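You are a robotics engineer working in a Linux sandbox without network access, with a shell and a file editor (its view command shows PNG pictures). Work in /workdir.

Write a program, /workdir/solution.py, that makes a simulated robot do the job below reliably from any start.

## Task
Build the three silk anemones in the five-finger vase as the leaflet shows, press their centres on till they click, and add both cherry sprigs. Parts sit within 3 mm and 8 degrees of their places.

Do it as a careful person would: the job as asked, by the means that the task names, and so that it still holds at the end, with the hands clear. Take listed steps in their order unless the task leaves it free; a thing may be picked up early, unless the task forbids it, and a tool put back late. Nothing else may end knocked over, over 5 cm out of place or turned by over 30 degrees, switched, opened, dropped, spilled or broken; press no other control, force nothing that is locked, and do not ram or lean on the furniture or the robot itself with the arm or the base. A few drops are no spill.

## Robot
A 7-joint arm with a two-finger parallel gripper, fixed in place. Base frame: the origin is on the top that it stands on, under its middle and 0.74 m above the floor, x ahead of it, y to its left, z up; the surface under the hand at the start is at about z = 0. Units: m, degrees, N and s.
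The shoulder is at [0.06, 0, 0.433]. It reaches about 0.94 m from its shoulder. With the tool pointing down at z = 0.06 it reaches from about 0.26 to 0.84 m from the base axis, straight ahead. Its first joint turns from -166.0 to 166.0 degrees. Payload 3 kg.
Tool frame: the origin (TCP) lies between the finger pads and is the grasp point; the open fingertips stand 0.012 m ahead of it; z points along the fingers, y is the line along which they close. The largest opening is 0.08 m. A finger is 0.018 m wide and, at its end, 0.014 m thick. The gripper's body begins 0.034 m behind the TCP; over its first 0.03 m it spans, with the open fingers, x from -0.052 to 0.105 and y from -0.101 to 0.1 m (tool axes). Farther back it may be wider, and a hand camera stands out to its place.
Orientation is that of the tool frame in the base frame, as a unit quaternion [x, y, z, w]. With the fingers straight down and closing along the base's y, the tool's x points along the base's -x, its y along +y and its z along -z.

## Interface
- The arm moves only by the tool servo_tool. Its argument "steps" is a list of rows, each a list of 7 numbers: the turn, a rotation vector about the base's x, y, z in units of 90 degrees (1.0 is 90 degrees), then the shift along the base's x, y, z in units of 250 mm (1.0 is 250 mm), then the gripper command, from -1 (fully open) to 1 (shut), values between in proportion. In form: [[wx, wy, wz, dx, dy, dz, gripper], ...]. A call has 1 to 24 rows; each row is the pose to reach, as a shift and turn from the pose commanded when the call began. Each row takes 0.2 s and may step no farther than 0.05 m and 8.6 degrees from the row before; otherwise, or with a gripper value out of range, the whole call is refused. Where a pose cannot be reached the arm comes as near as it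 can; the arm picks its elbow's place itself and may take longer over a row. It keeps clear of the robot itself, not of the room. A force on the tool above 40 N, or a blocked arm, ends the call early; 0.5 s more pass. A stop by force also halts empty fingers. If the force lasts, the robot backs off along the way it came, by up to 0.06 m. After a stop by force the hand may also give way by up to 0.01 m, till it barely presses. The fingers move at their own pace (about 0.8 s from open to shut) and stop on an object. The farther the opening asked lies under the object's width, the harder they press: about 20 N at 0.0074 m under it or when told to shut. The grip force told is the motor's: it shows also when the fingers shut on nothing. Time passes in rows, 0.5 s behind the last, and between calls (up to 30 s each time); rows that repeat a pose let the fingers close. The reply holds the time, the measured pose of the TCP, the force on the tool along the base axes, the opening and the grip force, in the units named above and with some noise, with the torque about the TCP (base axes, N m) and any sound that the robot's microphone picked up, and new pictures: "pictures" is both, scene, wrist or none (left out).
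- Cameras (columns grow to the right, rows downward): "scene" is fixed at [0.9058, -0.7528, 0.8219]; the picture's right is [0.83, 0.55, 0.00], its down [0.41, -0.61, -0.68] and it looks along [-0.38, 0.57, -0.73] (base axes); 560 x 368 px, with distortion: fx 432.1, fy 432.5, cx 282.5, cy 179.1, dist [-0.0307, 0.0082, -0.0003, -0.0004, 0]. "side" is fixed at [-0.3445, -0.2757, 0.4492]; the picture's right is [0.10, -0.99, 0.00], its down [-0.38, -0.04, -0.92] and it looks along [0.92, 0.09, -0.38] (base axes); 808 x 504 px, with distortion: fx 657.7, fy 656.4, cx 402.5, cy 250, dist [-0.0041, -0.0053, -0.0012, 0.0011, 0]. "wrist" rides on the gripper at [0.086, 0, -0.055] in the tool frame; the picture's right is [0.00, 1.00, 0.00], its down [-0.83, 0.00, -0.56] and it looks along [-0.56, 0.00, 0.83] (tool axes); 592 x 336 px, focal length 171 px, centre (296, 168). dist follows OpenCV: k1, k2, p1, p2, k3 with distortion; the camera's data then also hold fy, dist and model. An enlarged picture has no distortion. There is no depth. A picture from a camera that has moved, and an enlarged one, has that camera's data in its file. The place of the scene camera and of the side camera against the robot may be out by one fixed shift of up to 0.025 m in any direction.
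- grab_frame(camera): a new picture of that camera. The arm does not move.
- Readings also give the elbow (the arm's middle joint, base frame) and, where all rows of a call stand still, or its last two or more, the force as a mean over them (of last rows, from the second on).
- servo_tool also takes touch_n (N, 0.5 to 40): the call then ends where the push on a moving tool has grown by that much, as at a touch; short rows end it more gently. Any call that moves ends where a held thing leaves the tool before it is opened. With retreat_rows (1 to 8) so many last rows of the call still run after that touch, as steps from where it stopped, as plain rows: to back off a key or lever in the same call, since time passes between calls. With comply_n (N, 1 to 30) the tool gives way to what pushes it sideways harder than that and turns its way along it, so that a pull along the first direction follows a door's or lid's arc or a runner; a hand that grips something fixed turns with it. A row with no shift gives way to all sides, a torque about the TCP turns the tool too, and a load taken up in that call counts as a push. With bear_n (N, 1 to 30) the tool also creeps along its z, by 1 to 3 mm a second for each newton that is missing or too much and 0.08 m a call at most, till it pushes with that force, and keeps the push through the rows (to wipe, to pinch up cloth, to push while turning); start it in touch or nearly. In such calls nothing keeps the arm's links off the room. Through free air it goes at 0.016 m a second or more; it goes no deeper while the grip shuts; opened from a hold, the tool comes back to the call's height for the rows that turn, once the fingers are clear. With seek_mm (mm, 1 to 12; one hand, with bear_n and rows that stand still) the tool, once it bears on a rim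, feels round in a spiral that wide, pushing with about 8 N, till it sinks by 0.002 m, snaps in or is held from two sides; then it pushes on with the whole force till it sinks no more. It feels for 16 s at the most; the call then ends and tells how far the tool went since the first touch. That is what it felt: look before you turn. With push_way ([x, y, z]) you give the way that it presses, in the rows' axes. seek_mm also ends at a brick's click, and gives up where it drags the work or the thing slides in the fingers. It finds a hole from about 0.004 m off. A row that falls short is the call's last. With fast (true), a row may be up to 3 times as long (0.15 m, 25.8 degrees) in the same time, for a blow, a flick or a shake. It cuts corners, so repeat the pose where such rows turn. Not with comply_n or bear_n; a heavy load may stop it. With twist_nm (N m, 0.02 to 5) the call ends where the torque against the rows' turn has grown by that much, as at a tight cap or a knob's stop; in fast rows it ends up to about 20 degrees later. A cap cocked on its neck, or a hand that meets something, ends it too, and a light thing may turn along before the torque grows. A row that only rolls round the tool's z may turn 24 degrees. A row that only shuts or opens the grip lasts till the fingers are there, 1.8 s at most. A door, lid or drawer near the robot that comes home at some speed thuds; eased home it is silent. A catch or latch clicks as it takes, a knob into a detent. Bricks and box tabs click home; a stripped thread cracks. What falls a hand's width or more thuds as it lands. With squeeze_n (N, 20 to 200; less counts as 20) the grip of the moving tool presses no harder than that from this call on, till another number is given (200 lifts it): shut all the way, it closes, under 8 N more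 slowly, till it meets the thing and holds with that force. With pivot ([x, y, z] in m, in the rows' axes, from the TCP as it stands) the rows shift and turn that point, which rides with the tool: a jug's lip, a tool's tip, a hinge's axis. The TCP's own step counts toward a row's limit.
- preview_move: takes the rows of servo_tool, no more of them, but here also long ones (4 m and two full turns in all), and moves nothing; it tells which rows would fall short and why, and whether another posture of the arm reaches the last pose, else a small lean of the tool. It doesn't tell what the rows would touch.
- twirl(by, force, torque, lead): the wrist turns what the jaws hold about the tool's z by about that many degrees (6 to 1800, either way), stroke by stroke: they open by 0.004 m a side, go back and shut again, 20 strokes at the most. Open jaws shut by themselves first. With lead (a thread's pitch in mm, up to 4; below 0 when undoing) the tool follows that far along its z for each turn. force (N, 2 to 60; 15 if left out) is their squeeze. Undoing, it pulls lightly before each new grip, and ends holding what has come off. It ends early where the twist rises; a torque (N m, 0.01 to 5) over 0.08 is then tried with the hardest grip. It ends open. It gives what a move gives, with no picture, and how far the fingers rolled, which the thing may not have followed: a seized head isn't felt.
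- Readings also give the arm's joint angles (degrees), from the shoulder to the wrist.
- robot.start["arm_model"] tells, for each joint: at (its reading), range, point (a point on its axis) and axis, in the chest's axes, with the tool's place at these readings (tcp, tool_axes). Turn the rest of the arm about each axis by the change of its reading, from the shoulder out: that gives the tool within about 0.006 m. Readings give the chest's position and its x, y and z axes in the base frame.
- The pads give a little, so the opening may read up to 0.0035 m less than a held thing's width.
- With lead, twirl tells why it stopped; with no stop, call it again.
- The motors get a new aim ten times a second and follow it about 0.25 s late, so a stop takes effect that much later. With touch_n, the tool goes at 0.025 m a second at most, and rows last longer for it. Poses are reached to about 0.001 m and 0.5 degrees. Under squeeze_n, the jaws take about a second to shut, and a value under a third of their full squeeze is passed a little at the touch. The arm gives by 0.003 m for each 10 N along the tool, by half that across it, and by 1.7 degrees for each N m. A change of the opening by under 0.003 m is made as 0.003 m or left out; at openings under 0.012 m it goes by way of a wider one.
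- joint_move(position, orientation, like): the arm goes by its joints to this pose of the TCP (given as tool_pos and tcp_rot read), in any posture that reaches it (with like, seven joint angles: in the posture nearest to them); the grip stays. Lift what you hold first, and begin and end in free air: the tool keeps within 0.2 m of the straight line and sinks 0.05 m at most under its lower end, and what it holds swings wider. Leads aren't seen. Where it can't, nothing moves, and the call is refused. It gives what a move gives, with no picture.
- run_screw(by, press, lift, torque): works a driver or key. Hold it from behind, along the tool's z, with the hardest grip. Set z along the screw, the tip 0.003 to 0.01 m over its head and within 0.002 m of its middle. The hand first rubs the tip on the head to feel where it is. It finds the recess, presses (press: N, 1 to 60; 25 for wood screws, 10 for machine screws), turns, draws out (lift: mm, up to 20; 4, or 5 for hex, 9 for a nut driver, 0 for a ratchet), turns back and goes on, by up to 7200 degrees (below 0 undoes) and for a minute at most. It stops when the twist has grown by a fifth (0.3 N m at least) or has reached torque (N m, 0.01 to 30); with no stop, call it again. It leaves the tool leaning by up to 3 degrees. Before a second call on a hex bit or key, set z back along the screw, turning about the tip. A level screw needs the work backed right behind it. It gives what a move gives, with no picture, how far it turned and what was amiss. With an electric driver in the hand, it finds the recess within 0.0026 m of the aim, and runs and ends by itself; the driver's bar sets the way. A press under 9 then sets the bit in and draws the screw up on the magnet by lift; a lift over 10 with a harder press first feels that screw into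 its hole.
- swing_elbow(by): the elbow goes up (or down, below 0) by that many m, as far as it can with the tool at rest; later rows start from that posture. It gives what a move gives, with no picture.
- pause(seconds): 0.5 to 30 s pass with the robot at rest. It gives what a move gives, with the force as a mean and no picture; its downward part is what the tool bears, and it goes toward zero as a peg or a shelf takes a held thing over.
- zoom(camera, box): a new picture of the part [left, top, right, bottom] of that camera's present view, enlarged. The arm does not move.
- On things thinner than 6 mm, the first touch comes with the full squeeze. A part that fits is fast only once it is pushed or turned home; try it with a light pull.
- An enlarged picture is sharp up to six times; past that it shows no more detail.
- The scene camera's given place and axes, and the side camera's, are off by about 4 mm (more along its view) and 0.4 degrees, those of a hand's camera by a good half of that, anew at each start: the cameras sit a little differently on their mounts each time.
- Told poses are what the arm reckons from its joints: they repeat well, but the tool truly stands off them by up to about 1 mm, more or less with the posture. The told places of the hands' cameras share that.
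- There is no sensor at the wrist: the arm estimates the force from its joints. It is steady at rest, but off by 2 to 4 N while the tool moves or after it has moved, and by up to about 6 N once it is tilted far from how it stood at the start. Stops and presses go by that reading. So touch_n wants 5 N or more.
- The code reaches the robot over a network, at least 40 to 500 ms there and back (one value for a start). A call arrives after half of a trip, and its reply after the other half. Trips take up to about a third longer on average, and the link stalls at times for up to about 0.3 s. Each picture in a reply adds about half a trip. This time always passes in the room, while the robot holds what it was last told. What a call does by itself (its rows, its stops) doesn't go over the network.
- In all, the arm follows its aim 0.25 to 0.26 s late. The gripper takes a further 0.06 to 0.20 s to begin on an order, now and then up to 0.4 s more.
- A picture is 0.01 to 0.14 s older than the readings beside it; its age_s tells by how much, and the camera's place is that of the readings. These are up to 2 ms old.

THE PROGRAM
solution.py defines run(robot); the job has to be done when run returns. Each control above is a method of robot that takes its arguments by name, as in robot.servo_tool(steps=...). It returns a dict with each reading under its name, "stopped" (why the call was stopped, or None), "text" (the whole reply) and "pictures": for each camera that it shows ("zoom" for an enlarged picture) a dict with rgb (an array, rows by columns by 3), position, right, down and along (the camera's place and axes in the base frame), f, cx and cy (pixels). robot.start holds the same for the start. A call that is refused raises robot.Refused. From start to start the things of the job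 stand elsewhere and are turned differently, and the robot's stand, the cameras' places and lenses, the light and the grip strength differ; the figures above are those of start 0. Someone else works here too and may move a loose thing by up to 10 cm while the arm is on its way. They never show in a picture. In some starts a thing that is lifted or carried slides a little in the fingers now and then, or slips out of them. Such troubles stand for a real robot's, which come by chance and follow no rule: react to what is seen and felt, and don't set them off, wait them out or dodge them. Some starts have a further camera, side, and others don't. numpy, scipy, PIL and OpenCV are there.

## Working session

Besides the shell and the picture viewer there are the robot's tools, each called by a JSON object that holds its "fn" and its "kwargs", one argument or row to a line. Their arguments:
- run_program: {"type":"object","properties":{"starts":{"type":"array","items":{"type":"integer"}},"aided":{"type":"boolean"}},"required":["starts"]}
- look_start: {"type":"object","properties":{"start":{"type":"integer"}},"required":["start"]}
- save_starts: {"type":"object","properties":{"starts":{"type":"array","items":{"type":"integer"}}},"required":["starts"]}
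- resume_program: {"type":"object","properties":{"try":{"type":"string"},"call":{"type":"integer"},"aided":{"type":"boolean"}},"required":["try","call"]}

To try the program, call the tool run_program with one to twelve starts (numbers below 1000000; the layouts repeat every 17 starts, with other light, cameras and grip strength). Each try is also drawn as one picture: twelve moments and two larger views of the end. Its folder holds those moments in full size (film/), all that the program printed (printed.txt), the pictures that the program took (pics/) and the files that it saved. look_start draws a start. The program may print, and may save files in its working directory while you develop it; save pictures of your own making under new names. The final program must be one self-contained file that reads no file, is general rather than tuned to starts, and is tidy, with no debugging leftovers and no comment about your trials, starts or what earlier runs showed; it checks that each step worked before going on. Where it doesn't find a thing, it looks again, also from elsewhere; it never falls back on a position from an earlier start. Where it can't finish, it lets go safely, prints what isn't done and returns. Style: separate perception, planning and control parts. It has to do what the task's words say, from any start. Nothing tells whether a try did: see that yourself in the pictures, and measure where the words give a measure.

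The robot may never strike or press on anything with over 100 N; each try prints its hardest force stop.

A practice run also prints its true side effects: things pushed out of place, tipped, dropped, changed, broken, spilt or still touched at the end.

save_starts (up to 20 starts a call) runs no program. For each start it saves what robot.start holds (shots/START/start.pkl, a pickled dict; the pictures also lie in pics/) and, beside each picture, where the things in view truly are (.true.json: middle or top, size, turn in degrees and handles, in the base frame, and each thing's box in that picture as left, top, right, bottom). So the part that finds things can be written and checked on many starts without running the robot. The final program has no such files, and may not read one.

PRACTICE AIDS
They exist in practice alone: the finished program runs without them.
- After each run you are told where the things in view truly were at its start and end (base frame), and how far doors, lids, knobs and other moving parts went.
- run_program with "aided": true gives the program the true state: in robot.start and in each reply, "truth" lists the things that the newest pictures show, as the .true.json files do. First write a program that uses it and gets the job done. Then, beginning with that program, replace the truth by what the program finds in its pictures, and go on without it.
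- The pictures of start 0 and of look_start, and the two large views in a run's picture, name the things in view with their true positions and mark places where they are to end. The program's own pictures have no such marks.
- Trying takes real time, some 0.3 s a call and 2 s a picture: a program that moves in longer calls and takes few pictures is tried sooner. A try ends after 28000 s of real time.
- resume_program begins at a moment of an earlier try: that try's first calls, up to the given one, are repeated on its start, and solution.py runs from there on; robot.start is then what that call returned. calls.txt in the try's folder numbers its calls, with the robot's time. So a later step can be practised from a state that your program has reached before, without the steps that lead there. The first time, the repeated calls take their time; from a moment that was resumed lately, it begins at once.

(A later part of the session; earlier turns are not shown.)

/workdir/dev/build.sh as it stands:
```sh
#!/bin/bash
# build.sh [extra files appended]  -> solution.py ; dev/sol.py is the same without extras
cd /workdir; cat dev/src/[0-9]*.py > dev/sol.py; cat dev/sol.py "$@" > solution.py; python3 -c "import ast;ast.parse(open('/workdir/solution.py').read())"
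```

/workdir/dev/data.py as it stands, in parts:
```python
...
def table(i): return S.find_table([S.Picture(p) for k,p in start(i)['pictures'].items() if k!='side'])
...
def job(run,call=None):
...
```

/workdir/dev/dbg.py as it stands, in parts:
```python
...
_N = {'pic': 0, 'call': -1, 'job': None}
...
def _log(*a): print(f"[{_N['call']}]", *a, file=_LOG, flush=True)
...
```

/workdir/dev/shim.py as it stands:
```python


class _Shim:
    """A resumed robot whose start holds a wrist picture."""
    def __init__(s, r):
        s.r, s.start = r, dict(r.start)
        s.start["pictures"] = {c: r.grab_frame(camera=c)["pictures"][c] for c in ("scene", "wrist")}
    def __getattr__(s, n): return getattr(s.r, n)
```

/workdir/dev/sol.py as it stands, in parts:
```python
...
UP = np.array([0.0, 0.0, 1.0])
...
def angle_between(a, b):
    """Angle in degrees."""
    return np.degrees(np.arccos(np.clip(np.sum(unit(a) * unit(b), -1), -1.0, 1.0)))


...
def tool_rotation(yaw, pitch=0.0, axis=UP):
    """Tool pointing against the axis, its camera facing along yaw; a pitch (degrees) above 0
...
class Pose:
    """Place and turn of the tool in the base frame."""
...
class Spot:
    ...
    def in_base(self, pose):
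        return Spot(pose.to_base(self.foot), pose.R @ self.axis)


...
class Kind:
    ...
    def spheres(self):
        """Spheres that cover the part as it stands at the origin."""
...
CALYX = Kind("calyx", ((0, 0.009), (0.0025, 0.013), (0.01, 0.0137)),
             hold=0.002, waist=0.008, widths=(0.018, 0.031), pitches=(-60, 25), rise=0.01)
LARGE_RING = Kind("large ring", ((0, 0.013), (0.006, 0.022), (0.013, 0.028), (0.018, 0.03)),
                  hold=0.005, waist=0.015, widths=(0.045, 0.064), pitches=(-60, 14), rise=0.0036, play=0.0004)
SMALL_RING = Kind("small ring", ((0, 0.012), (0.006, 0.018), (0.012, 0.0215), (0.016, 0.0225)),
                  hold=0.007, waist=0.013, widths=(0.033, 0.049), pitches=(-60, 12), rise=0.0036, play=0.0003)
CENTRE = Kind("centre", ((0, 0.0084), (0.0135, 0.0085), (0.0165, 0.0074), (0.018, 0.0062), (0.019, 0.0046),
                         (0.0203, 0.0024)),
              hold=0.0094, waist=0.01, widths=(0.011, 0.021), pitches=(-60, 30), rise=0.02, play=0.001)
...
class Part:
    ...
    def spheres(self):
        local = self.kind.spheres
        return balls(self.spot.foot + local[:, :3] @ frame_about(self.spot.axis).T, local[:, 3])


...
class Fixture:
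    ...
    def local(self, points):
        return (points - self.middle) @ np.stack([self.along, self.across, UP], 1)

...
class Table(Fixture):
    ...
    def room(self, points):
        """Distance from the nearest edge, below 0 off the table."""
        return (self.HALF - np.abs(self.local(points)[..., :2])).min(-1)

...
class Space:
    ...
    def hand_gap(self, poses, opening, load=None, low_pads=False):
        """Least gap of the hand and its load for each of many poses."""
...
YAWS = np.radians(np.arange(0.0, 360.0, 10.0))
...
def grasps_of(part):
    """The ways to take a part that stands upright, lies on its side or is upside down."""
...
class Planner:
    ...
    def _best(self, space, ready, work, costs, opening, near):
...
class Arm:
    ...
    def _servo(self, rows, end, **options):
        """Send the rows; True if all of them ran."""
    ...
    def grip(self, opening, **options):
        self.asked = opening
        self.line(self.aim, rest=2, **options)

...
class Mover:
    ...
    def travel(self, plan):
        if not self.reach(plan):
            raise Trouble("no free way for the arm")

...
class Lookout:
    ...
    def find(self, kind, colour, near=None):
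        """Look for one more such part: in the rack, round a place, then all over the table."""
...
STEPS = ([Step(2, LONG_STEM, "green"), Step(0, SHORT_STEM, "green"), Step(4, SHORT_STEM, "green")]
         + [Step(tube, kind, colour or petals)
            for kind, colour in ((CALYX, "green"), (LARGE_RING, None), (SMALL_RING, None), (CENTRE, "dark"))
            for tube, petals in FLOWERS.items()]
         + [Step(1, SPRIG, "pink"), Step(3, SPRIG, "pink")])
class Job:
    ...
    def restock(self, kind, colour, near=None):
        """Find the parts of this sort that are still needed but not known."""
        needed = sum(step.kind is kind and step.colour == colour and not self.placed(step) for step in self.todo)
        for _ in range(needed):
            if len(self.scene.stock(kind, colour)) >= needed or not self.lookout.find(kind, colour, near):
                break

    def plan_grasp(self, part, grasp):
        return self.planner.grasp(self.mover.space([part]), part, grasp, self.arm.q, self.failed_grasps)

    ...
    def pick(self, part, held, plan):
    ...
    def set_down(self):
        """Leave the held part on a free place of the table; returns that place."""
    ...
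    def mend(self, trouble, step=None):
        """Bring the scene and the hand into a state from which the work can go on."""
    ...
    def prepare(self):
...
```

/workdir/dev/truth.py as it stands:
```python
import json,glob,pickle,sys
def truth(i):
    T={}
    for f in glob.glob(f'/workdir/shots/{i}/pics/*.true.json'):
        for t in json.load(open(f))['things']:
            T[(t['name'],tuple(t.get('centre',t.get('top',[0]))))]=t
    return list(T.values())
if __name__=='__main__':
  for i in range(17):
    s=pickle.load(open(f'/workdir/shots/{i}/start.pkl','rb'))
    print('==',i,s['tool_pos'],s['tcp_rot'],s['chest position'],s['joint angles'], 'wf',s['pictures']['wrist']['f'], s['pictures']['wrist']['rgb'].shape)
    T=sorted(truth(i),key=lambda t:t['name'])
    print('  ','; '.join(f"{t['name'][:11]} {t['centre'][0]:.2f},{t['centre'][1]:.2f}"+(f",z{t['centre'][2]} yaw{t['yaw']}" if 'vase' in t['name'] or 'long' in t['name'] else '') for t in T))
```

```bash
cd /workdir; sed -n '/^class Space/,$p' dev/src/30_kinematics.py | sed '/def hand_gap/,/def sight_gap/d'; sed -n '/^class Kinematics/,/^def hand_boxes/p' dev/src/30_kinematics.py
```

```text
class Space:
    """Obstacles (spheres, walls, the table top and the arm's stand) and the gaps that the robot keeps from them."""

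    ARM_MARGIN = 0.012       # extra room for the links, as the arm picks its elbow's place itself
    OWN_MARGIN = 0.03        # the arm stops by itself when it comes this near its own trunk
    TABLE_CREDIT = 0.004     # the table's height is known better than the places of things

    def __init__(self, kinematics, spheres, walls=()):
        self.kin, self.walls = kinematics, list(walls)
        self.spheres = np.vstack([robot_stand(), np.reshape(spheres, (-1, 4))])

    def _near(self, points, reach):
        points = points.reshape(-1, 3)
        centres = self.spheres[:, :3]
        inside = np.all((centres > points.min(0) - reach) & (centres < points.max(0) + reach), 1)
        return self.spheres[inside]

        """How far the line from each eye to the target passes from the obstacles."""
        near = self._near(np.vstack([eyes, target]), 0.04)
        if not len(near):
            return np.full(len(eyes), 0.05)
        way = eyes - target
        rel = near[:, :3] - target
        share = np.clip(rel @ way.T / np.sum(way * way, 1), 0, 1)
        return (np.linalg.norm(rel[:, None] - share[..., None] * way, axis=-1) - near[:, 3:]).min(0)

    def posture(self, poses, opening, near, need=0.003):
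        """The best posture at the first pose from which the arm can follow the others: (cost, q)."""
        kin = self.kin
        q = kin.inverse(poses[0])
        if not len(q):
            return None
        cost = kin.strain(q) + 0.03 * np.sum((q - near) ** 2, 1)
        best = np.argsort(cost)[:24]
        q, cost = q[best], cost[best]
        gap = self.arm_gap(q, opening)
        for pose in poses[1:]:
            later = kin.inverse(pose)
            if not len(later):
                return None
            apart = np.abs(q[:, None] - later)
            apart[..., [0, 2]] *= np.clip(np.abs(q[:, None, 1:2]) * 2, 0.3, 1)
            follow = later[apart.max(2).argmin(1)]
            gap = np.minimum(gap, self.arm_gap(follow, opening))
            cost = cost + 0.5 * kin.strain(follow) + np.where(apart.max(2).min(1) > 0.45, np.inf, 0)
        cost = np.where(gap >= need, cost + np.maximum(0, 1 - gap / 0.025) ** 2, np.inf)
        return (cost.min(), q[cost.argmin()]) if np.isfinite(cost.min()) else None


class PathPlanner:
    """A short way through joint space between two postures that keeps a margin from things."""

    LEVERS = np.array([0.7, 0.7, 0.4, 0.5, 0.3, 0.35, 0.12])   # the most that a radian moves the hand

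    def __init__(self, space, opening, load, start, goal, margin):
        self.space, self.kin, self.opening, self.load, self.margin = space, space.kin, opening, load, margin
        self.ends = np.array([start, goal])
        self.end_poses, self.end_gaps = self.kin.forward(self.ends), space.gap(self.ends, opening, load)

    def _clear(self, q):
        """Near an end that stands closer to things than the margin, that much gap will do."""
        tool, ends = self.kin.forward(q), self.end_poses
        apart = (np.linalg.norm(tool.p[:, None] - ends.p, axis=-1)
                 + 0.1 * np.linalg.norm(tool.R[:, None] - ends.R, axis=(2, 3)))
        need = np.minimum(self.margin, (self.end_gaps + 5 * self.margin * apart).min(1) - 0.002)
        return self.space.gap(q, self.opening, self.load) >= need

    def _steps(self, a, b):
        return np.linspace(a, b, int(np.abs(b - a) @ self.LEVERS / 0.015) + 3)

    def _free(self, a, b):
        q = self._steps(a, b)
        return self._clear(q[2::6]).all() and self._clear(q).all()

    def _lifted(self, q):
        pose = self.kin.forward(q)
        out = unit((pose.p - self.kin.shoulder) * [1, 1, 0])
        reach = (pose.p - self.kin.shoulder) @ out
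        upright = frame_about(-pose.R[:, 2]).T @ pose.R
        found = []
        for height in (0.05, 0.1, 0.16, 0.23, 0.32):
            ease = out * np.clip(np.clip(reach, 0.38, 0.65) - reach, -height, height)
            for option in (pose.shifted(UP * height), pose.shifted(-pose.R[:, 2] * height),
                           pose.shifted(UP * height + ease), Pose(pose.p + UP * height + ease, upright)):
                options = self.kin.inverse(option, np.radians(2.5))
                if len(options) and option.p[2] < 0.56:
                    found.append(options[(np.sum((options - q) ** 2, 1) + 0.3 * self.kin.strain(options)).argmin()])
        return found

    def _shortest(self, between):
        """The shortest free way from end to end over any of these postures."""
        between = np.reshape(between, (-1, 7))
        nodes = np.vstack([self.ends, between[self._clear(between)]]) if len(between) else self.ends
        places = self.kin.forward(nodes).p
        length = (np.linalg.norm((nodes[:, None] - nodes) * [1, 1, 0.6, 0.8, 0.5, 0.6, 0.3], axis=-1)
                  + 4 * np.linalg.norm(places[:, None] - places, axis=-1) + 0.25)
        checked = set()
        for _ in range(120):
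            cost, before = dijkstra(length, indices=0, return_predecessors=True)
            if not np.isfinite(cost[1]):
                return None
            way = [1]
            while way[0] != 0:
                way.insert(0, before[way[0]])
            for i, j in zip(way, way[1:]):
                if (i, j) not in checked and not self._free(nodes[i], nodes[j]):
                    length[i, j] = length[j, i] = 0
                    break
                checked.add((i, j))
            else:
                return list(nodes[way])
        return None

    def _grow(self, tree, target, most):
        """Grow a tree (a list of ways from its root) towards a posture; the new way, if any."""
        way = min(tree, key=lambda way: np.abs(way[-1] - target) @ self.LEVERS)
        q = self._steps(way[-1], target)[1:most]
        count = np.append(self._clear(q), False).argmin()
        if count:
            tree.append(way + [q[count - 1]])
        return tree[-1] if count else None

    def _explored(self):
        """A way found by growing random trees from both ends, then straightened."""
        random, trees = np.random.default_rng(0), [[[q]] for q in self.ends]
        for round_ in range(500):
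            side = round_ % 2
            middle = self.ends[0] + random.random() * (self.ends[1] - self.ends[0])
            target = middle + random.normal([0, -0.3, 0, -0.3, 0, 0.3, 0], [0.5, 0.4, 0.3, 0.4, 0.3, 0.5, 0.9])
            here = self._grow(trees[side], np.clip(target, *(self.kin.limits + [0.05, -0.05]).T), 12)
            there = here and self._grow(trees[1 - side], here[-1], None)
            if there and np.allclose(there[-1], here[-1]):
                way = there + here[-2::-1] if side else here + there[-2::-1]
                return self._straightened(way, random)
        return None

    def _straightened(self, way, random):
        for _ in range(80):
            i, j = np.sort(random.integers(0, len(way) - 1, 2))
            a, b = (way[k] + random.random() * (way[k + 1] - way[k]) for k in (i, j))
            if j > i and self._free(a, b):
                way = way[:i + 1] + [a, b] + way[j + 1:]
        kept = [0]
        while kept[-1] < len(way) - 1:
            kept.append(next((j for j in range(len(way) - 1, kept[-1] + 1, -1)
                              if self._free(way[kept[-1]], way[j])), kept[-1] + 1))
        return [way[k] for k in kept]

    def _hops(self, a, b):
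        """Split a straight joint move till the tool stays near its straight line."""
        p = self.kin.forward(np.linspace(a, b, 9)).p
        bulge = np.linalg.norm(p - np.linspace(p[0], p[-1], 9), axis=1).max()
        if bulge < 4 * self.margin and p[:, 2].min() > min(p[0, 2], p[-1, 2]) - 0.025 and np.abs(b - a).max() < 2.4:
            return [b]
        return self._hops(a, (a + b) / 2) + self._hops((a + b) / 2, b)

    def plan(self, trail):
        """The postures to pass through, the goal last; None if there is no way. The trail shows the way out of a corner."""
        way = self._shortest([])
        if way is None:
            lifted = [q for end in self.ends for q in self._lifted(end) if self._free(end, q)]
            aside = [end + np.eye(7)[0] * swing for end in self.ends for swing in (-0.7, -0.35, 0.35, 0.7)]
            way = (self._shortest(lifted)
                   or self._shortest(lifted + aside + [q for side in aside for q in self._lifted(side)[2::4]])
                   or self._shortest(lifted + trail[-25:])
                   or self._explored())
        return way and [q for a, b in zip(way, way[1:]) for q in self._hops(a, b)]


def find_way(space, opening, load, start, goal, trail):
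    for margin in (0.022, 0.008):
        way = PathPlanner(space, opening, load, start, goal, margin).plan(trail)
        if way:
            return way
    return None
class Kinematics:
    """Forward and inverse kinematics from the arm's own description; angles in radians."""

    SQUARE = np.radians([0.0, 0.0, 0.0, 90.0, 0.0, 90.0, 0.0])   # upper arm up, forearm level
    ROLLS = np.radians(np.arange(-204.0, 119.0, 4.0))
    # Spheres round the links in the square posture: link, middle from the shoulder, radius.
    SPHERES = np.array([
        (0, 0.0, 0.0, -0.305, 0.074), (0, 0.0, 0.0, -0.27, 0.078), (0, 0.0, 0.0, -0.235, 0.078),
        (0, -0.07, 0.0, -0.29, 0.085), (0, 0.0, 0.0, -0.195, 0.075),
        (0, 0.0, 0.0, -0.15, 0.07), (1, 0.0, -0.02, -0.08, 0.064), (1, 0.0, -0.03, 0.0, 0.063),
        (1, 0.0, -0.075, 0.0, 0.06), (2, 0.0, 0.03, 0.0, 0.063), (2, 0.0, 0.075, 0.0, 0.06),
        (2, 0.0, 0.02, 0.08, 0.064), (2, 0.0, 0.0, 0.16, 0.062),
        (3, 0.0, 0.0, 0.23, 0.065), (3, 0.083, 0.06, 0.316, 0.062), (4, 0.083, -0.06, 0.316, 0.062),
        (4, 0.17, 0.0, 0.398, 0.065), (5, 0.24, 0.0, 0.398, 0.06), (5, 0.3, 0.05, 0.398, 0.05),
        (5, 0.35, 0.08, 0.398, 0.04), (5, 0.4, 0.085, 0.398, 0.04), (5, 0.4665, 0.078, 0.398, 0.056),
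        (5, 0.4665, 0.035, 0.398, 0.056), (6, 0.4665, -0.005, 0.398, 0.056),
        (6, 0.51, -0.005, 0.398, 0.056), (6, 0.5545, 0.0, 0.435, 0.05), (6, 0.5545, 0.0, 0.385, 0.05)])
    TRUNK, FOREARM = slice(0, 13), slice(18, None)

    def __init__(self, start):
        model = start["arm_model"]
        chest = Pose(np.array(start["chest position"]), np.array(start["chest axes"]).T)
        self.limits = np.radians(model["range"])
        self.rest = np.radians(model["at"])
        self.points = chest.to_base(model["point"])
        self.axes = unit(np.array(model["axis"]) @ chest.R.T)
        self.tool = Pose(chest.to_base(model["tcp"]), chest.R @ np.array(model["tool_axes"]).T)
        R, t = self.links(self.SQUARE)
        self.tool = Pose(R[7] @ self.tool.p + t[7], R[7] @ self.tool.R)
        self.points, self.axes = apply(R[:7], self.points) + t[:7], apply(R[:7], self.axes)
        self.rest = self.SQUARE
        self.shoulder, self.elbow, self.wrist = self.points[[1, 3, 5]]

    def links(self, q):
        """Turn and shift of the base and of each link."""
        q = np.asarray(q)
        R, t = [np.broadcast_to(np.eye(3), q.shape[:-1] + (3, 3))], [np.zeros(q.shape[:-1] + (3,))]
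        for i in range(7):
            step = spins(self.axes[i], q[..., i] - self.rest[i])
            t.append(t[-1] + apply(R[-1], self.points[i] - step @ self.points[i]))
            R.append(R[-1] @ step)
        return np.stack(R, -3), np.stack(t, -2)

    def forward(self, q):
        R, t = self.links(q)
        return Pose(R[..., 7, :, :] @ self.tool.p + t[..., 7, :], R[..., 7, :, :] @ self.tool.R)

    def spheres(self, q):
        R, t = self.links(q)
        link = self.SPHERES[:, 0].astype(int)
        return apply(R[..., link, :, :], self.shoulder + self.SPHERES[:, 1:4]) + t[..., link, :]

    def inverse(self, pose, margin=np.radians(1.5), rolls=ROLLS):
        """The postures that reach the pose, one row each, sampled over the last joint."""
        a, shoulder, wrist = self.axes, self.shoulder, self.wrist
        whole = pose.R @ self.tool.R.T
        undo = spins(a[6], -rolls)
        R = whole @ undo
        centre = pose.p + (self.points[6] + undo @ (wrist - self.points[6]) - self.tool.p) @ whole.T
        upper, fore = shoulder - self.elbow, wrist - self.elbow
        span = np.sum((centre - shoulder) ** 2, -1)
        bends = swings_to_dot(a[3], fore, upper, (upper @ upper + fore @ fore - span) / 2)
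        seen = apply(np.swapaxes(R, -1, -2), shoulder - centre)
        found = []
        for q4 in bends:
            R4 = spins(a[3], q4)
            held = self.elbow + np.swapaxes(R4, -1, -2) @ upper - wrist
            for q6 in swings_to_dot(a[5], seen, a[4], held @ a[4]):
                R6 = spins(a[5], q6)
                q5 = swing(a[4], apply(R6, seen), held)
                R123 = R @ np.swapaxes(R4 @ spins(a[4], q5) @ R6, -1, -2)
                arm = R123 @ a[2]
                for q2 in swings_to_dot(a[1], a[2], a[0], arm @ a[0]):
                    R2 = spins(a[1], q2)
                    q1 = swing(a[0], R2 @ a[2], arm)
                    rest = np.swapaxes(spins(a[0], q1) @ R2, -1, -2) @ R123
                    q3 = swing(a[2], a[1], rest @ a[1])
                    found.append(np.stack([q1, q2, q3, q4, q5, q6, rolls], -1))
        q = np.concatenate(found) + self.SQUARE
        middle = self.limits.mean(1)
        q = (q - middle + np.pi) % (2 * np.pi) - np.pi + middle
        return q[np.all((q > self.limits[:, 0] + margin) & (q < self.limits[:, 1] - margin), 1)]

    def strain(self, q):
        """Low for an upright, untwisted posture that is far from the joints' ends."""
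        room = np.minimum(q - self.limits[:, 0], self.limits[:, 1] - q)
        tight = np.maximum(0, 1 - room / np.radians(10)) ** 2
        stretched = np.maximum(0, 1 - (q[..., 3] - np.radians(27)) / np.radians(25)) ** 2
        lean = np.sin(q[..., 1]) * np.sin(q[..., 2])
        return 0.25 * q[..., 2] ** 2 + 6 * lean ** 2 + 0.6 * q[..., 4] ** 2 + tight.sum(-1) + stretched


def hand_boxes(opening):
```

```bash
cd /workdir; awk -v a=145 -v b=155 -F'[][]' '$2>=a && $2<=b' runs/053_start108/log.txt | cut -c1-200; sed -n '150,158p' runs/053_start108/calls.txt | cut -c1-260; echo; awk -v a=243 -v b=305 -F'[][]' '$2>=a && $2<=b' runs/053_start103/log.txt | cut -c1-200;  sed -n '299,307p' runs/053_start103/calls.txt | cut -c1-260
cd dev; cat > t1.py <<'E'
from data import *
for r,p in (('053_start108',(0.03,-0.37,0.12)),('053_start103',(0.55,0.09,0.13)),('040_start22',(0.79,0.34,0.23)),('053_start105',(0.39,-0.25,0.23)),('053_start101',(0.58,0.37,0.17)),('047_start89',(0.82,0.02,0.16))):
    j=job(r); t=j.scene.table; print(r,t.local(np.array(p)).round(2),t.room(np.array(p)).round(3),'base',t.local(np.zeros(3)).round(2),'vase',t.local(j.scene.vase.middle).round(2),'rack',t.local(j.scene.rack.middle).round(2),'leaf',t.local(j.scene.leaflet.middle).round(2))
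E
python3 t1.py
```

```text
[145]   fit fit_part<fit_at [42] sup 0.95 vis 1.00 [-2.84 -1.29 -0.19] [0. 0. 0.]
[148]   fit fit_part<fit_at [43] sup 0.87 vis 0.99 [-0.1  -0.04 -0.25] [0. 0. 0.]
[152] pick -> w 25.0 held [ 2.61 -0.18 14.92] [-0.17 -0.   -0.99]
[153]    ~ stopped: the held thing left the tool; the commanded pose is now the measured one F [2.  0.5 0.6]
[154]    ~ heard: thud F [ 1.7 -0.4  1.2]
[154] !! check_hold Missing the calyx isn't where it should be
[154] find !! green calyx [ 0.03 -0.37  0.12]
150 199.0 s servo_tool
151 200.6 s servo_tool
152 202.3 s servo_tool
153 204.6 s joint_move
154 205.8 s servo_tool
155 207.2 s joint_move
156 207.3 s zoom
157 210.3 s joint_move
158 212.9 s joint_move

[244]   fit fit_part<fit_at [69] sup 0.23 vis 0.05 [-1.85 -0.45  0.06] [0. 0. 0.]
[245] !! pick Missing the white large ring isn't where it should be
[245] find !! white large ring [0.2  0.01 0.01]
[253] examine [193.06   3.45   0.  ]
[255] REFUSED joint_move it found no way there; nothing moved [  -1.   19.  -23.  167. -127.   -8.  -56.]
[256] REFUSED joint_move it found no way there; nothing moved [  -1.   19.  -23.  167. -127.   -8.  -56.]
[256] REFUSED joint_move it found no way there; nothing moved [   2.   19.  -24.  167. -128.   -9.  -58.]
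[257] REFUSED joint_move it found no way there; nothing moved [   2.   19.  -24.  167. -128.   -9.  -58.]
[258] REFUSED joint_move it found no way there; nothing moved [  -1.   19.  -23.  167. -127.   -8.  -56.]
[258] REFUSED joint_move it found no way there; nothing moved [   2.   19.  -24.  167. -127.   -9.  -58.]
[259] REFUSED joint_move it found no way there; nothing moved [  -1.   19.  -23.  167. -127.   -8.  -56.]
[260]    ~ out of reach, approached as far as the arm can: row 1 (row 1: the arm would meet the robot's body; short by 0.001 m and 4.0 degrees) F [ 1.  -0.7 -0.5]
[260] !! reach false
[261] REFUSED joint_move it found no way there; nothing moved [  25.   20.  -34.  166. -133.   -9.  -76.]
[262] REFUSED joint_move it found no way there; nothing moved [  25.   20.  -34.  166. -133.   -9.  -76.]
[263] REFUSED joint_move it found no way there; nothing moved [  25.   20.  -34.  166. -133.   -9.  -76.]
[264] REFUSED joint_move it found no way there; nothing moved [  25.   20.  -34.  166. -133.   -9.  -76.]
[266]   fit fit_part<fit_fallen [72, 73] sup 0.72 vis 1.00 [ 2.85  2.95 -0.45] [-0.29  0.63  0.02] [0.72 0.72]
[266]   fit fit_part<fit_fallen [72, 73] sup 0.64 vis 1.00 [  1.93   2.78 -13.44] [-0.93  6.79  0.03] [0.63 0.65]
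[266]   fit fit_part<fit_fallen [72, 73] sup 0.53 vis 1.00 [ 7.79  3.71 -9.49] [-6.1  17.14  5.2 ] [0.51 0.55]
[266]   fit fit_part<fit_fallen [72, 73] sup 0.43 vis 1.00 [ 4.87  3.99 -8.27] [12.2  -7.31 -4.07] [0.44 0.42]
[266]   fit fit_part<fit_fallen [72, 73] sup 0.43 vis 1.00 [ 3.4   4.44 -8.32] [21.67  0.35 -3.61] [0.44 0.42]
[266]   fit fit_part<fit_fallen [72, 73] sup 0.35 vis 1.00 [ 2.16  4.46 -8.37] [14.43 10.04 -1.18] [0.37 0.33]
[266]   fit fit_part<fit_fallen [72, 73] sup 0.00 vis 0.00 [24.8   5.68 19.64] [-1.41 -9.36  0.25] [0. 0.]
[266]   fit fit_part<fit_fallen [72, 73] sup 0.00 vis 0.00 [-4.42 -1.7  -2.4 ] [-0.54  1.48  0.24] [0. 0.]
[266]   fit fit_part<fit_fallen [72, 73] sup 0.11 vis 0.35 [ 1.37 -0.39 -2.59] [-7.3   0.07 -3.24] [0.09 0.16]
[266]   fit fit_part<fit_fallen [72, 73] sup 0.32 vis 1.00 [  2.16   0.95 -10.4 ] [-15.66  -1.19   1.23] [0.32 0.32]
[266]   fit fit_part<fit_fallen [72, 73] sup 0.46 vis 1.00 [ 4.23  2.2  -8.21] [-16.95 -13.79   3.91] [0.5  0.42]
[266]   fit fit_part<fit_fallen [72, 73] sup 0.05 vis 1.00 [ 4.74  1.46 -8.76] [ 1.19 -6.14 -4.18] [0.06 0.05]
[266]   fit fit_part<fit_fallen [72, 73] sup 0.03 vis 1.00 [-0.41 -1.58 -6.52] [-3.13  4.79 -2.34] [0.05 0.02]
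[266]   fit fit_part<fit_fallen [72, 73] sup 0.02 vis 0.40 [ 5.37 -3.31 -2.77] [-0.33 -0.35  1.5 ] [0.   0.02]
[266]   fit fit_part<fit_fallen [72, 73] sup 0.00 vis 0.00 [-17.75   6.82 -22.59] [6.37 4.71 1.15] [0. 0.]
[266]   fit fit_part<fit_fallen [72, 73] sup 0.25 vis 0.60 [ -3.67   5.41 -18.58] [-0.01 -2.11  2.76] [0.28 0.21]
[266]   fit fit_part<fit_fallen [72, 73] sup 0.36 vis 0.91 [ -2.44   1.32 -21.33] [  3.29 -11.36  -3.11] [0.3  0.42]
[266]   fit fit_part<fit_fallen [72, 73] sup 0.12 vis 0.14 [ 1.59  0.62 -0.83] [0.01 1.34 4.37] [0.   0.12]
[266]   fit fit_part<fit_fallen [72, 73] sup 0.00 vis 0.04 [ 0.   -0.23  0.01] [-0.08  0.    0.06] [0. 0.]
[266]   fit fit_part<fit_fallen [72, 73] sup 0.08 vis 0.89 [ 3.01  6.28 -5.97] [ 3.3  3.  -2.5] [0.03 0.14]
[266]   fit fit_part<fit_fallen [72, 73] sup 0.02 vis 0.64 [ 2.19  5.96 -3.81] [ 0.5  -2.23  1.99] [0.02 0.03]
[266]   fit fit_part<fit_fallen [72, 73] sup 0.05 vis 0.09 [ 2.74 -2.22 -1.49] [ 1.58 -0.53  3.21] [0.   0.05]
[266]   fit fit_part<fit_fallen [72, 73] sup 0.00 vis 0.00 [ -8.58 -13.68 -22.46] [-0.1  -4.65  0.74] [0. 0.]
[266]   fit fit_part<fit_fallen [72, 73] sup 0.19 vis 0.78 [  7.42 -12.23  -9.97] [-2.87 -0.87  2.48] [0.2  0.17]
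[266]   fit fit_part<fit_fallen [72, 73] sup 0.52 vis 1.00 [ -4.34   3.43 -30.8 ] [-6.1  -5.03 14.25] [0.72 0.33]
[266]   fit fit_part<fit_fallen [72, 73] sup 0.59 vis 1.00 [ -3.61   1.35 -30.4 ] [ 3.85 -6.29 -5.48] [0.46 0.72]
[266]   fit fit_part<fit_fallen [72, 73] sup 0.21 vis 1.00 [  4.78  -1.78 -20.61] [ 3.47 -1.63 -1.12] [0.21 0.21]
[266]   fit fit_part<fit_fallen [72, 73] sup 0.15 vis 0.29 [ 0.38 -3.28 -2.6 ] [-0.64 -0.07 -0.15] [0.04 0.17]
[266]   fit fit_part<fit_fallen [72, 73] sup 0.00 vis 0.00 [-0.72 11.52 -6.45] [ 3.04 -0.1  -1.39] [0. 0.]
[266]   fit fit_part<fit_fallen [72, 73] sup 0.21 vis 0.28 [-5.29  4.13 -0.88] [-1.11 -0.12 -0.93] [0.21 0.22]
[266]   fit fit_part<fit_fallen [72, 73] sup 0.16 vis 0.50 [-0.75 -3.89  0.28] [-1.01  2.07  0.47] [0.16 0.15]
[266]   fit fit_part<fit_fallen [72, 73] sup 0.14 vis 0.71 [ 4.8  -4.86  4.39] [-0.9  -4.12 -3.55] [0.2  0.07]
[266]   fit fit_part<fit_fallen [72, 73] sup 0.08 vis 1.00 [ -0.52 -11.06  -0.86] [1.94 7.46 4.65] [0.13 0.04]
[266]   fit fit_part<fit_fallen [72, 73] sup 0.11 vis 1.00 [13.3   3.31 -1.02] [ 2.32  4.07 -0.57] [0.15 0.07]
[266]   fit fit_part<fit_fallen [72, 73] sup 0.42 vis 1.00 [ -2.02   1.33 -28.62] [ 0.69  0.75 -0.71] [0.41 0.42]
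[266]   fit fit_part<fit_fallen [72, 73] sup 0.05 vis 1.00 [ 2.57  0.24 -9.84] [-4.12  0.68  1.17] [0.04 0.06]
[266]   fit fit_part<fit_fallen [72, 73] sup 0.16 vis 0.94 [ 6.95 12.96  4.64] [ 5.96 -2.9   3.31] [0.24 0.1 ]
[266]   fit fit_part<fit_fallen [72, 73] sup 0.16 vis 0.50 [ 7.26  9.6  10.23] [ 0.65 -1.08  0.99] [0.17 0.15]
[266] FALLEN large ring (array([195.96,   6.37,   9.  ]), array([0., 0., 1.])) 0.73
[266] find -> True
[266] pick white large ring [195.96   6.37  -0.  ] pitch 20 cost 8.25 q [  18.   41.  -30.  159. -107.  -17.  -84.]
[270]   fit fit_part<fit_at [74] sup 0.77 vis 1.00 [-0.08 -0.11  0.03] [0. 0. 0.]
[273]   fit fit_part<fit_at [75] sup 0.00 vis 0.00 [-0.69  0.56  0.27] [0. 0. 0.]
[274] !! pick Missing the white large ring isn't where it should be
[274] find !! white large ring [0.2  0.01 0.01]
[280] examine [193.26   3.84   0.  ]
[282] REFUSED joint_move it found no way there; nothing moved [  -1.   19.  -23.  167. -127.   -8.  -56.]
[283] REFUSED joint_move it found no way there; nothing moved [  -1.   19.  -23.  167. -127.   -8.  -56.]
[284] REFUSED joint_move it found no way there; nothing moved [  -1.   19.  -23.  167. -127.   -8.  -56.]
[284] REFUSED joint_move it found no way there; nothing moved [   1.   19.  -24.  167. -127.   -8.  -58.]
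[285] REFUSED joint_move it found no way there; nothing moved [  -1.   19.  -23.  167. -127.   -8.  -56.]
[287]   fit fit_part<fit_fallen [78, 79] sup 0.73 vis 1.00 [ 2.83  2.36 -0.14] [0.04 0.32 0.01] [0.7  0.75]
[287]   fit fit_part<fit_fallen [78, 79] sup 0.67 vis 1.00 [  1.87   2.49 -13.28] [1.05 6.67 0.04] [0.66 0.69]
[287]   fit fit_part<fit_fallen [78, 79] sup 0.59 vis 1.00 [  7.67   1.88 -10.08] [ 3.62 20.07 -2.87] [0.65 0.53]
[287]   fit fit_part<fit_fallen [78, 79] sup 0.44 vis 1.00 [ 4.43  3.22 -8.26] [ 15.13 -10.8   -4.57] [0.45 0.42]
[287]   fit fit_part<fit_fallen [78, 79] sup 0.37 vis 1.00 [  1.5    4.09 -10.46] [21.02 -2.32 -1.19] [0.39 0.35]
[287]   fit fit_part<fit_fallen [78, 79] sup 0.11 vis 0.43 [ 4.92  1.37 -1.89] [ 2.02 -1.87  2.17] [0.09 0.18]
[287]   fit fit_part<fit_fallen [78, 79] sup 0.00 vis 0.00 [-5.71 10.33 -0.06] [ 2.85  2.29 -1.92] [0. 0.]
[287]   fit fit_part<fit_fallen [78, 79] sup 0.08 vis 0.03 [-1.58 -1.03  0.88] [-0.86  1.   -0.39] [0.   0.08]
[287]   fit fit_part<fit_fallen [78, 79] sup 0.36 vis 1.00 [ 1.09  1.04 -9.77] [-14.43   9.07   0.69] [0.34 0.37]
[287]   fit fit_part<fit_fallen [78, 79] sup 0.44 vis 1.00 [ 3.03  0.92 -8.46] [-23.13  -0.98   2.73] [0.46 0.43]
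[287]   fit fit_part<fit_fallen [78, 79] sup 0.44 vis 1.00 [ 5.14  0.9  -8.35] [-8.47 -4.79  3.08] [0.46 0.42]
[287]   fit fit_part<fit_fallen [78, 79] sup 0.06 vis 1.00 [ 8.15  1.08 -5.36] [-1.04 -0.24  3.79] [0.07 0.05]
[287]   fit fit_part<fit_fallen [78, 79] sup 0.17 vis 0.96 [-11.08 -14.13  -4.27] [-5.94  8.69 -3.75] [0.14 0.19]
[287]   fit fit_part<fit_fallen [78, 79] sup 0.00 vis 0.00 [  4.67 -13.6   -4.18] [-3.63 -2.43  3.08] [0. 0.]
[287]   fit fit_part<fit_fallen [78, 79] sup 0.14 vis 0.29 [ 9.    5.11 -2.24] [ 0.44 -0.76  3.34] [0.06 0.16]
[287]   fit fit_part<fit_fallen [78, 79] sup 0.39 vis 0.92 [ -3.29   4.34 -22.38] [ -3.99 -12.66   2.1 ] [0.3  0.48]
[287]   fit fit_part<fit_fallen [78, 79] sup 0.21 vis 0.66 [  2.3   -0.25 -13.07] [ 1.41 -6.18 -2.99] [0.24 0.17]
[287]   fit fit_part<fit_fallen [78, 79] sup 0.00 vis 0.00 [-17.12  -6.17 -26.27] [-4.22 -0.11  3.5 ] [0. 0.]
[287]   fit fit_part<fit_fallen [78, 79] sup 0.16 vis 0.54 [13.11 -5.81 -5.16] [-4.4  -0.94 -0.49] [0.12 0.17]
[287]   fit fit_part<fit_fallen [78, 79] sup 0.63 vis 1.00 [  7.55   0.89 -20.59] [-12.89  -6.68  19.59] [0.56 0.7 ]
[287]   fit fit_part<fit_fallen [78, 79] sup 0.03 vis 0.47 [ 2.73  1.98 -2.93] [ 0.64 -2.27  2.39] [0.04 0.01]
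[287]   fit fit_part<fit_fallen [78, 79] sup 0.00 vis 0.00 [ -9.16  -8.61 -12.95] [-1.84 -0.52 -0.2 ] [0. 0.]
[287]   fit fit_part<fit_fallen [78, 79] sup 0.39 vis 0.17 [  2.66 -14.52  -1.47] [-5.05 -0.58 -5.35] [0.   0.39]
[287]   fit fit_part<fit_fallen [78, 79] sup 0.08 vis 0.85 [22.6  -2.2  13.49] [ 3.49  0.96 -3.38] [0.08 0.09]
[287]   fit fit_part<fit_fallen [78, 79] sup 0.59 vis 1.00 [ -4.     3.92 -30.52] [-3.99 -5.79  6.25] [0.57 0.62]
[287]   fit fit_part<fit_fallen [78, 79] sup 0.49 vis 1.00 [ -3.     1.97 -28.87] [  7.06  -5.85 -15.86] [0.63 0.34]
[287]   fit fit_part<fit_fallen [78, 79] sup 0.15 vis 0.73 [  3.73  -3.5  -22.24] [-0.83  0.04  1.36] [0.16 0.14]
[287]   fit fit_part<fit_fallen [78, 79] sup 0.05 vis 0.23 [-0.52 -1.24  0.99] [ 6.46  2.23 -4.21] [0.05 0.02]
[287]   fit fit_part<fit_fallen [78, 79] sup 0.01 vis 0.08 [ 2.27  4.28 -0.48] [-1.54 -0.04 -4.23] [0.   0.01]
[287]   fit fit_part<fit_fallen [78, 79] sup 0.20 vis 0.33 [-7.76  0.62 -3.89] [-0.34  1.51 -0.29] [0.21 0.18]
[287]   fit fit_part<fit_fallen [78, 79] sup 0.17 vis 0.74 [-6.24 -5.47 -5.44] [-3.17  5.29  0.81] [0.14 0.19]
[287]   fit fit_part<fit_fallen [78, 79] sup 0.16 vis 1.00 [-5.93 -6.22 -6.83] [1.22 2.86 2.5 ] [0.08 0.24]
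[287]   fit fit_part<fit_fallen [78, 79] sup 0.05 vis 1.00 [23.9  -5.87 12.53] [-5.8   3.18  4.67] [0.06 0.03]
[287]   fit fit_part<fit_fallen [78, 79] sup 0.45 vis 1.00 [ -2.94   4.11 -27.26] [ 2.37 10.9   1.49] [0.46 0.45]
[287]   fit fit_part<fit_fallen [78, 79] sup 0.42 vis 1.00 [ -1.72   1.27 -27.9 ] [ 3.77  0.17 -2.82] [0.46 0.39]
[287]   fit fit_part<fit_fallen [78, 79] sup 0.07 vis 1.00 [23.06  1.86 11.96] [-1.13 -1.97  1.94] [0.04 0.11]
[287]   fit fit_part<fit_fallen [78, 79] sup 0.18 vis 0.95 [-4.2 13.8 -8.2] [8.88 0.89 0.45] [0.16 0.21]
[287]   fit fit_part<fit_fallen [78, 79] sup 0.17 vis 0.44 [-7.3  11.83 -6.87] [ 1.    2.58 -0.74] [0.17 0.18]
[287] FALLEN large ring (array([196.09,   6.2 ,   9.  ]), array([0., 0., 1.])) 0.74
[287] find -> True
[287] pick white large ring [196.09   6.2   -0.  ] pitch 20 cost 9.39 q [ 44.  31.  -9. 168.  82.  10. 112.]
[293]   fit fit_part<fit_at [80] sup 0.72 vis 1.00 [0.04 0.17 0.01] [0. 0. 0.]
[296]   fit fit_part<fit_at [81] sup 0.98 vis 0.06 [-3.36 -1.03  0.1 ] [0. 0. 0.]
[300] pick -> w 59.5 held [ 0.35 -0.14 25.42] [-0.34 -0.   -0.94]
[300] set_down !! white large ring
[301] REFUSED joint_move it found no way there; nothing moved [ 13.  23.  -3. 134.  52.  21. -17.]
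[303]    ~ heard: thud | stopped: the held thing left the tool; the commanded pose is now the measured one F [-0.2  0.3 -0.6]
[304]    ~ heard: thud F [-0.2 -0.2 -0.8]
[304] !! check_hold Missing the white large ring isn't where it should be
[304] find !! white large ring [0.55 0.09 0.13]
299 398.4 s servo_tool
300 400.2 s servo_tool
301 404.2 s joint_move
302 407.1 s joint_move
303 409.3 s joint_move
304 410.5 s servo_tool
305 412.5 s joint_move
306 412.6 s zoom
307 414.8 s joint_move
053_start108 [-0.27 -0.24  0.12] 0.11 base [-0.3   0.13  0.  ] vase [ 0.06 -0.18  0.  ] rack [-0.28 -0.07  0.  ] leaf [0.31 0.07 0.  ]
053_start103 [0.05 0.27 0.13] 0.08 base [-0.5   0.18  0.  ] vase [0.03 0.   0.  ] rack [0.25 0.06 0.  ] leaf [-0.36 -0.07  0.  ]
040_start22 [ 0.3  -0.29  0.23] 0.057 base [-0.5   0.02  0.  ] vase [ 0.18 -0.1   0.  ] rack [-0.24 -0.07  0.  ] leaf [0.31 0.12 0.  ]
053_start105 [-0.11 -0.18  0.23] 0.17 base [-0.5   0.07  0.  ] vase [-0.05  0.06  0.  ] rack [-0.24 -0.1   0.  ] leaf [0.35 0.08 0.  ]
053_start101 [ 0.16 -0.13  0.17] 0.222 base [-0.51  0.02  0.  ] vase [-0.   -0.16  0.  ] rack [-0.22 -0.03  0.  ] leaf [0.35 0.05 0.  ]
047_start89 [ 0.31 -0.06  0.16] 0.29 base [-0.51 -0.08  0.  ] vase [ 0.01 -0.01  0.  ] rack [-0.19 -0.06  0.  ] leaf [0.32 0.08 0.  ]
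```

```bash
cd /workdir/dev; cat > exp.py <<'E'

def _exp(robot):
    j = Job(_Shim(robot)); j.prepare(); arm, mover, sc = j.arm, j.mover, j.scene; rnd = np.random.default_rng(5)
    cases = [(k, h, v) for _ in range(3) for k in (CALYX, LARGE_RING, SMALL_RING, CENTRE) for h in (0.04, 0.11, 0.2) for v in (0.08, 0.33)]
    for kind, h, v in cases:
      try:
        parts = [p for p in sc.loose if p.kind is kind]; j.failed_grasps = []
        parts.sort(key=lambda p: -sc.table.room(p.middle))
        opt = next(((p, g, pl) for p in parts for g in grasps_of(p) for pl in [j.plan_grasp(p, g)] if pl), None)
        if not opt: _log('DROP none', kind.name); continue
        part, g, pl = opt; j.pick(part, g.held, pl)
        space = mover.space(); best = None
        for _ in range(300):
            place = sc.table.place([rnd.uniform(-0.3, 0.3), rnd.uniform(-0.13, 0.13), 0]); d = sc.table.along * rnd.choice([-1, 1])
            R = tool_rotation(YAWS, rnd.uniform(-45, 20)); P = place + UP * (h + 0.025)
            free = (np.linalg.norm(space.spheres[:, :3] - place - d * 0.05, axis=1) - space.spheres[:, 3]).min()
            if free < 0.05 or not 0.4 < np.linalg.norm(place[:2]) < 0.68: continue
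            L = v * 0.4
            poses = [Pose(np.tile(P + d * s, (36, 1)), R) for s in (-L, 0, L)]
            gaps = np.min([space.hand_gap(p, 0.08, mover.load) for p in poses], 0)
            best = mover.planner._best(space, poses[0], poses[2], np.where(gaps > 0.01, 0.0, np.inf), 0.08, arm.q)
            if best: break
        if not best: j.restock(kind, part.colour, j.set_down()); continue
        t0, p0 = robot.pause(seconds=0.5)['clock'], arm.pose.p; _N['call'] += 1
        mover.travel(best); tilt = angle_between(mover.held.in_base(arm.pose).axis, UP)
        rows = [[0, 0, 0, *(d * v * 0.2 * i / 0.25), 1 if i < 4 else -1] for i in range(1, 5)] + [[0, 0, 0, *(d * v * 0.8 / 0.25), -1]]
        rows = [[0, 0, 0, *(d * v * 0.2 * i / 0.25), 1 if i < 3 else -1] for i in range(1, 5)]
        arm.asked = 0.08; mover.part = mover.held = None
        arm._servo(rows, best.work, fast=True); arm.aim = arm.pose; arm.grip(0.08)
        n = len(sc.loose); j.todo = list(STEPS); j.lookout.find(kind, part.colour, place)
        if len(sc.loose) and sc.loose[-1].kind is kind and len(sc.loose) > n:
            e = sc.loose[-1].middle - place
            _log('DROP', kind.name, h, v, f"tilt {tilt:.0f} along {e @ d * 100:.0f} side {e @ np.cross(UP, d) * 100:.0f} dist {np.linalg.norm(e[:2]) * 100:.0f} az {sc.loose[-1].spot.axis[2]:.1f}")
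        else: _log('DROP', kind.name, h, v, f"tilt {tilt:.0f} LOST", place)
      except Trouble as t:
        _log('DROP trouble', t)
        try: j.mend(t)
        except Trouble: pass
_runjob = _exp
E
ls ../runs/053_start106/state* | head -1; cat > t1.py <<'E'
from data import *
import glob
for i in range(97,109):
    f=sorted(glob.glob(f'/workdir/runs/053_start{i}/state*'))[0]
    j=job(f'053_start{i}',int(f[-8:-4])); t=j.scene.table; print(i,f[-8:-4],'base',t.local(np.zeros(3)).round(2)[:2],'vase',t.local(j.scene.vase.middle).round(2)[:2],'rack',t.local(j.scene.rack.middle).round(2)[:2],'leaf',t.local(j.scene.leaflet.middle).round(2)[:2], 'rooms',sorted((t.room(np.array([p.middle for p in j.scene.loose]))*100).round().astype(int).tolist())[:8])
E
python3 t1.py
```

```text
../runs/053_start106/state0024.pkl
97 0105 base [-0.45  0.07] vase [-0.09  0.  ] rack [-0.29 -0.1 ] leaf [0.38 0.05] rooms [5, 8, 9, 11, 12, 15, 16, 19]
98 0053 base [-0.41  0.12] vase [-0.05 -0.06] rack [-0.28 -0.14] leaf [0.27 0.1 ] rooms [5, 9, 10, 11, 12, 13, 14, 15]
99 0025 base [-0.4   0.12] vase [-0.01 -0.08] rack [-0.25 -0.04] leaf [0.32 0.01] rooms [6, 7, 7, 11, 17, 18, 18, 19]
100 0026 base [-0.5   0.02] vase [ 0.02 -0.18] rack [-0.21 -0.07] leaf [0.35 0.05] rooms [5, 6, 7, 10, 14, 18, 18, 24]
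101 0026 base [-0.51  0.02] vase [-0.   -0.16] rack [-0.22 -0.03] leaf [0.35 0.05] rooms [5, 5, 8, 10, 11, 12, 13, 19]
102 0024 base [-0.45  0.12] vase [-0.04  0.03] rack [-0.25 -0.12] leaf [0.31 0.06] rooms [10, 11, 14, 15, 17, 21, 22, 22]
103 0024 base [-0.5   0.18] vase [0.03 0.  ] rack [0.25 0.06] leaf [-0.36 -0.06] rooms [11, 12, 12, 12, 16, 16, 19, 19]
104 0025 base [-0.41  0.07] vase [-0.01 -0.21] rack [-0.22 -0.13] leaf [0.25 0.1 ] rooms [5, 8, 8, 13, 14, 16, 18, 19]
105 0023 base [-0.5   0.07] vase [-0.05  0.06] rack [-0.24 -0.1 ] leaf [0.35 0.08] rooms [9, 9, 10, 11, 11, 16, 21, 22]
106 0024 base [-0.51 -0.08] vase [ 0.02 -0.01] rack [-0.18 -0.06] leaf [0.33 0.09] rooms [9, 9, 11, 14, 15, 18, 19, 20]
107 0052 base [-0.51  0.02] vase [ 0.17 -0.1 ] rack [-0.24 -0.07] leaf [0.31 0.12] rooms [7, 7, 7, 8, 9, 18, 23, 26]
108 0023 base [-0.3   0.13] vase [ 0.06 -0.18] rack [-0.28 -0.06] leaf [0.31 0.07] rooms [7, 9, 12, 14, 14, 15, 15, 20]
```

```bash
cd /workdir/dev; sed -i '/^        rows = .*i < 4 else/d' exp.py; python3 mkres.py 053_start106 24 0 dev/exp.py
```

```text
(no output)
```

{"fn": "resume_program", "kwargs": {
  "try": "053_start106",
  "call": 24,
  "aided": true
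}}

```text
start 106: the program ran to its end; ended at 2914 s after 1680 calls; force stops 1, the hardest at 40 N; side effects: none; picture: runs/054_start106/film.png
truly, at the start (base frame, m): five-finger vase middle [0.524, 0.069, 0.04], turned -89.0 degrees; short flower stem middle [0.234, 0.014, 0.065], turned 0.0 degrees; calyx middle [0.334, 0.136, 0.005], turned -132.0 degrees; large petal ring middle [0.53, -0.134, 0.009], turned 62.0 degrees; small petal ring middle [0.797, 0.07, 0.008], turned -19.0 degrees; long flower stem middle [0.366, 0.014, 0.083], turned 0.0 degrees; calyx middle [0.401, -0.047, 0.005], turned 44.0 degrees; large petal ring middle [0.741, -0.072, 0.009], turned -73.0 degrees; small petal ring middle [0.635, -0.186, 0.008], turned -16.0 degrees; short flower stem middle [0.278, 0.014, 0.065], turned 0.0 degrees; calyx middle [0.242, -0.127, 0.005], turned 87.0 degrees; large petal ring middle [0.884, -0.168, 0.009], turned -155.0 degrees; small petal ring middle [0.866, 0.02, 0.008], turned -88.0 degrees; cherry blossom sprig middle [0.41, 0.014, 0.063], turned 0.0 degrees; cherry blossom sprig middle [0.322, 0.014, 0.063], turned 0.0 degrees; flower centre middle [0.391, -0.098, 0.01], turned 17.0 degrees
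truly, at the end (base frame, m): five-finger vase middle [0.524, 0.069, 0.04], turned -89.0 degrees; short flower stem middle [0.234, 0.014, 0.065], turned 0.0 degrees; calyx middle [0.353, 0.229, 0.005], turned -113.0 degrees; large petal ring middle [0.431, 0.21, 0.009], turned 41.0 degrees; small petal ring middle [0.503, 0.259, 0.008], turned 101.0 degrees; long flower stem middle [0.366, 0.014, 0.083], turned 0.0 degrees; calyx middle [0.444, -0.098, 0.005], turned -84.0 degrees; large petal ring middle [0.746, -0.17, 0.009], turned -72.0 degrees; small petal ring middle [0.635, -0.186, 0.008], turned -16.0 degrees; short flower stem middle [0.278, 0.014, 0.065], turned 0.0 degrees; calyx middle [0.242, -0.127, 0.005], turned 87.0 degrees; large petal ring middle [0.884, -0.168, 0.009], turned -155.0 degrees; small petal ring middle [0.683, -0.011, 0.008], turned 69.0 degrees; cherry blossom sprig middle [0.41, 0.014, 0.063], turned 0.0 degrees; cherry blossom sprig middle [0.322, 0.014, 0.063], turned 0.0 degrees; flower centre middle [0.13, 0.106, 0.009], turned -56.0 degrees
```

```bash
cd /workdir; grep DROP runs/054_*/log.txt | sed 's/DROP //; s/ ring//' | sort -k3,3 -k4,4 -s | cut -c1-100 | paste - - | column -t -s$'\t'; grep -E "~.*(force|40 N)" runs/054_*/log.txt | cut -c1-200; tail -3 runs/054_*/log.txt | cut -c1-200
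```

```text
[136]    ~ stopped in row 1: the force on the tool passed its limit at 40 N (the readings are from after the stop); the commanded pose is now the measured one F [-0.1  2.7  2.2]
[1702] DROP none centre
[1702] DROP none centre
[1702] DROP none centrebash: column: command not found
```

```bash
cd /workdir; grep DROP runs/054_*/log.txt | grep -v none | sed 's/DROP //; s/ ring//' | sort -k3,3 -k4,4 -s | cut -c1-100 ; awk -v a=115 -v b=140 -F'[][]' '$2>=a && $2<=b' runs/054_*/log.txt | grep -v fit_fallen | cut -c1-200;  grep -c "none" runs/054_*/log.txt
```

```text
[49] calyx 0.04 0.08 tilt 1 along 2 side -0 dist 2 az 1.0
[337] small 0.04 0.08 tilt 7 along 1 side 0 dist 1 az 1.0
[502] centre 0.04 0.08 tilt 13 along -9 side -1 dist 9 az -0.0
[791] calyx 0.04 0.08 tilt 17 along -3 side 1 dist 3 az -1.0
[939] large 0.04 0.08 tilt 36 along 2 side 1 dist 2 az 1.0
[1087] small 0.04 0.08 tilt 11 along 1 side 0 dist 2 az 1.0
[1258] centre 0.04 0.08 tilt 26 along 4 side 5 dist 7 az 0.0
[1285] calyx 0.04 0.08 tilt 16 along 2 side 1 dist 3 az 1.0
[1433] large 0.04 0.08 tilt 23 along 0 side -1 dist 1 az 1.0
[1579] small 0.04 0.08 tilt 44 along 0 side -1 dist 1 az 1.0
[98] calyx 0.11 0.08 tilt 2 along -6 side 4 dist 7 az -1.0
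[235] large 0.11 0.08 tilt 19 along 1 side 0 dist 1 az 1.0
[387] small 0.11 0.08 tilt 7 along -1 side 1 dist 1 az 1.0
[641] centre 0.11 0.08 tilt 15 LOST [0.4  0.15 0.  ]
[841] calyx 0.11 0.08 tilt 15 along 12 side -1 dist 12 az 1.0
[987] large 0.11 0.08 tilt 0 along 1 side -0 dist 1 az 1.0
[1139] small 0.11 0.08 tilt 26 along 2 side 0 dist 2 az 1.0
[1336] calyx 0.11 0.08 tilt 33 along 14 side -1 dist 14 az 1.0
[1481] large 0.11 0.08 tilt 15 along 0 side 0 dist 1 az 1.0
[1627] small 0.11 0.08 tilt 12 along 1 side 0 dist 1 az 1.0
[1362] calyx 0.11 0.33 tilt 36 along 1 side 2 dist 2 az 1.0
[149] calyx 0.2 0.08 tilt 157 along -4 side -7 dist 8 az 1.0
[283] large 0.2 0.08 tilt 38 along 8 side 2 dist 8 az -1.0
[438] small 0.2 0.08 tilt 16 along 3 side 0 dist 3 az 1.0
[738] centre 0.2 0.08 tilt 2 along 2 side -0 dist 2 az 1.0
[889] calyx 0.2 0.08 tilt 25 along 7 side 2 dist 7 az -1.0
[1035] large 0.2 0.08 tilt 3 along 2 side 0 dist 2 az 1.0
[1189] small 0.2 0.08 tilt 8 along 1 side -0 dist 1 az 1.0
[1386] calyx 0.2 0.08 tilt 8 along 2 side 0 dist 2 az 1.0
[1533] large 0.2 0.08 tilt 26 along 4 side -0 dist 4 az 1.0
[1675] small 0.2 0.08 tilt 15 along 2 side 0 dist 2 az 1.0
[1557] large 0.2 0.33 tilt 34 along 5 side 1 dist 5 az 1.0
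[174] trouble the white large isn't where it should be
[117] find !! green calyx [0.64 0.08 0.04]
[121] examine [705.26  64.19   0.  ]
[125] FALLEN calyx (array([706.59,  64.88,   5.  ]), array([-0., -0., -1.])) 0.63
[125] find -> True
[125] pick calyx [706.59  64.88  10.  ] pitch 135 cost 1.48 q [-13.  59.   9.  89.  50.  52.  44.]
[128]   fit fit_part<fit_at [25] sup 0.43 vis 1.00 [ 0.22  0.79 -0.06] [0. 0. 0.]
[131]   fit fit_part<fit_at [26] sup 0.50 vis 1.00 [-0.13 -0.35 -0.09] [0. 0. 0.]
[136]    ~ stopped in row 1: the force on the tool passed its limit at 40 N (the readings are from after the stop); the commanded pose is now the measured one F [-0.1  2.7  2.2]
[137] pick -> w 26.2 held [-1.53  1.67  6.19] [-0.71 -0.    0.7 ]
[140]    ~ heard: thud F [0.4 1.5 1.3]
11
```

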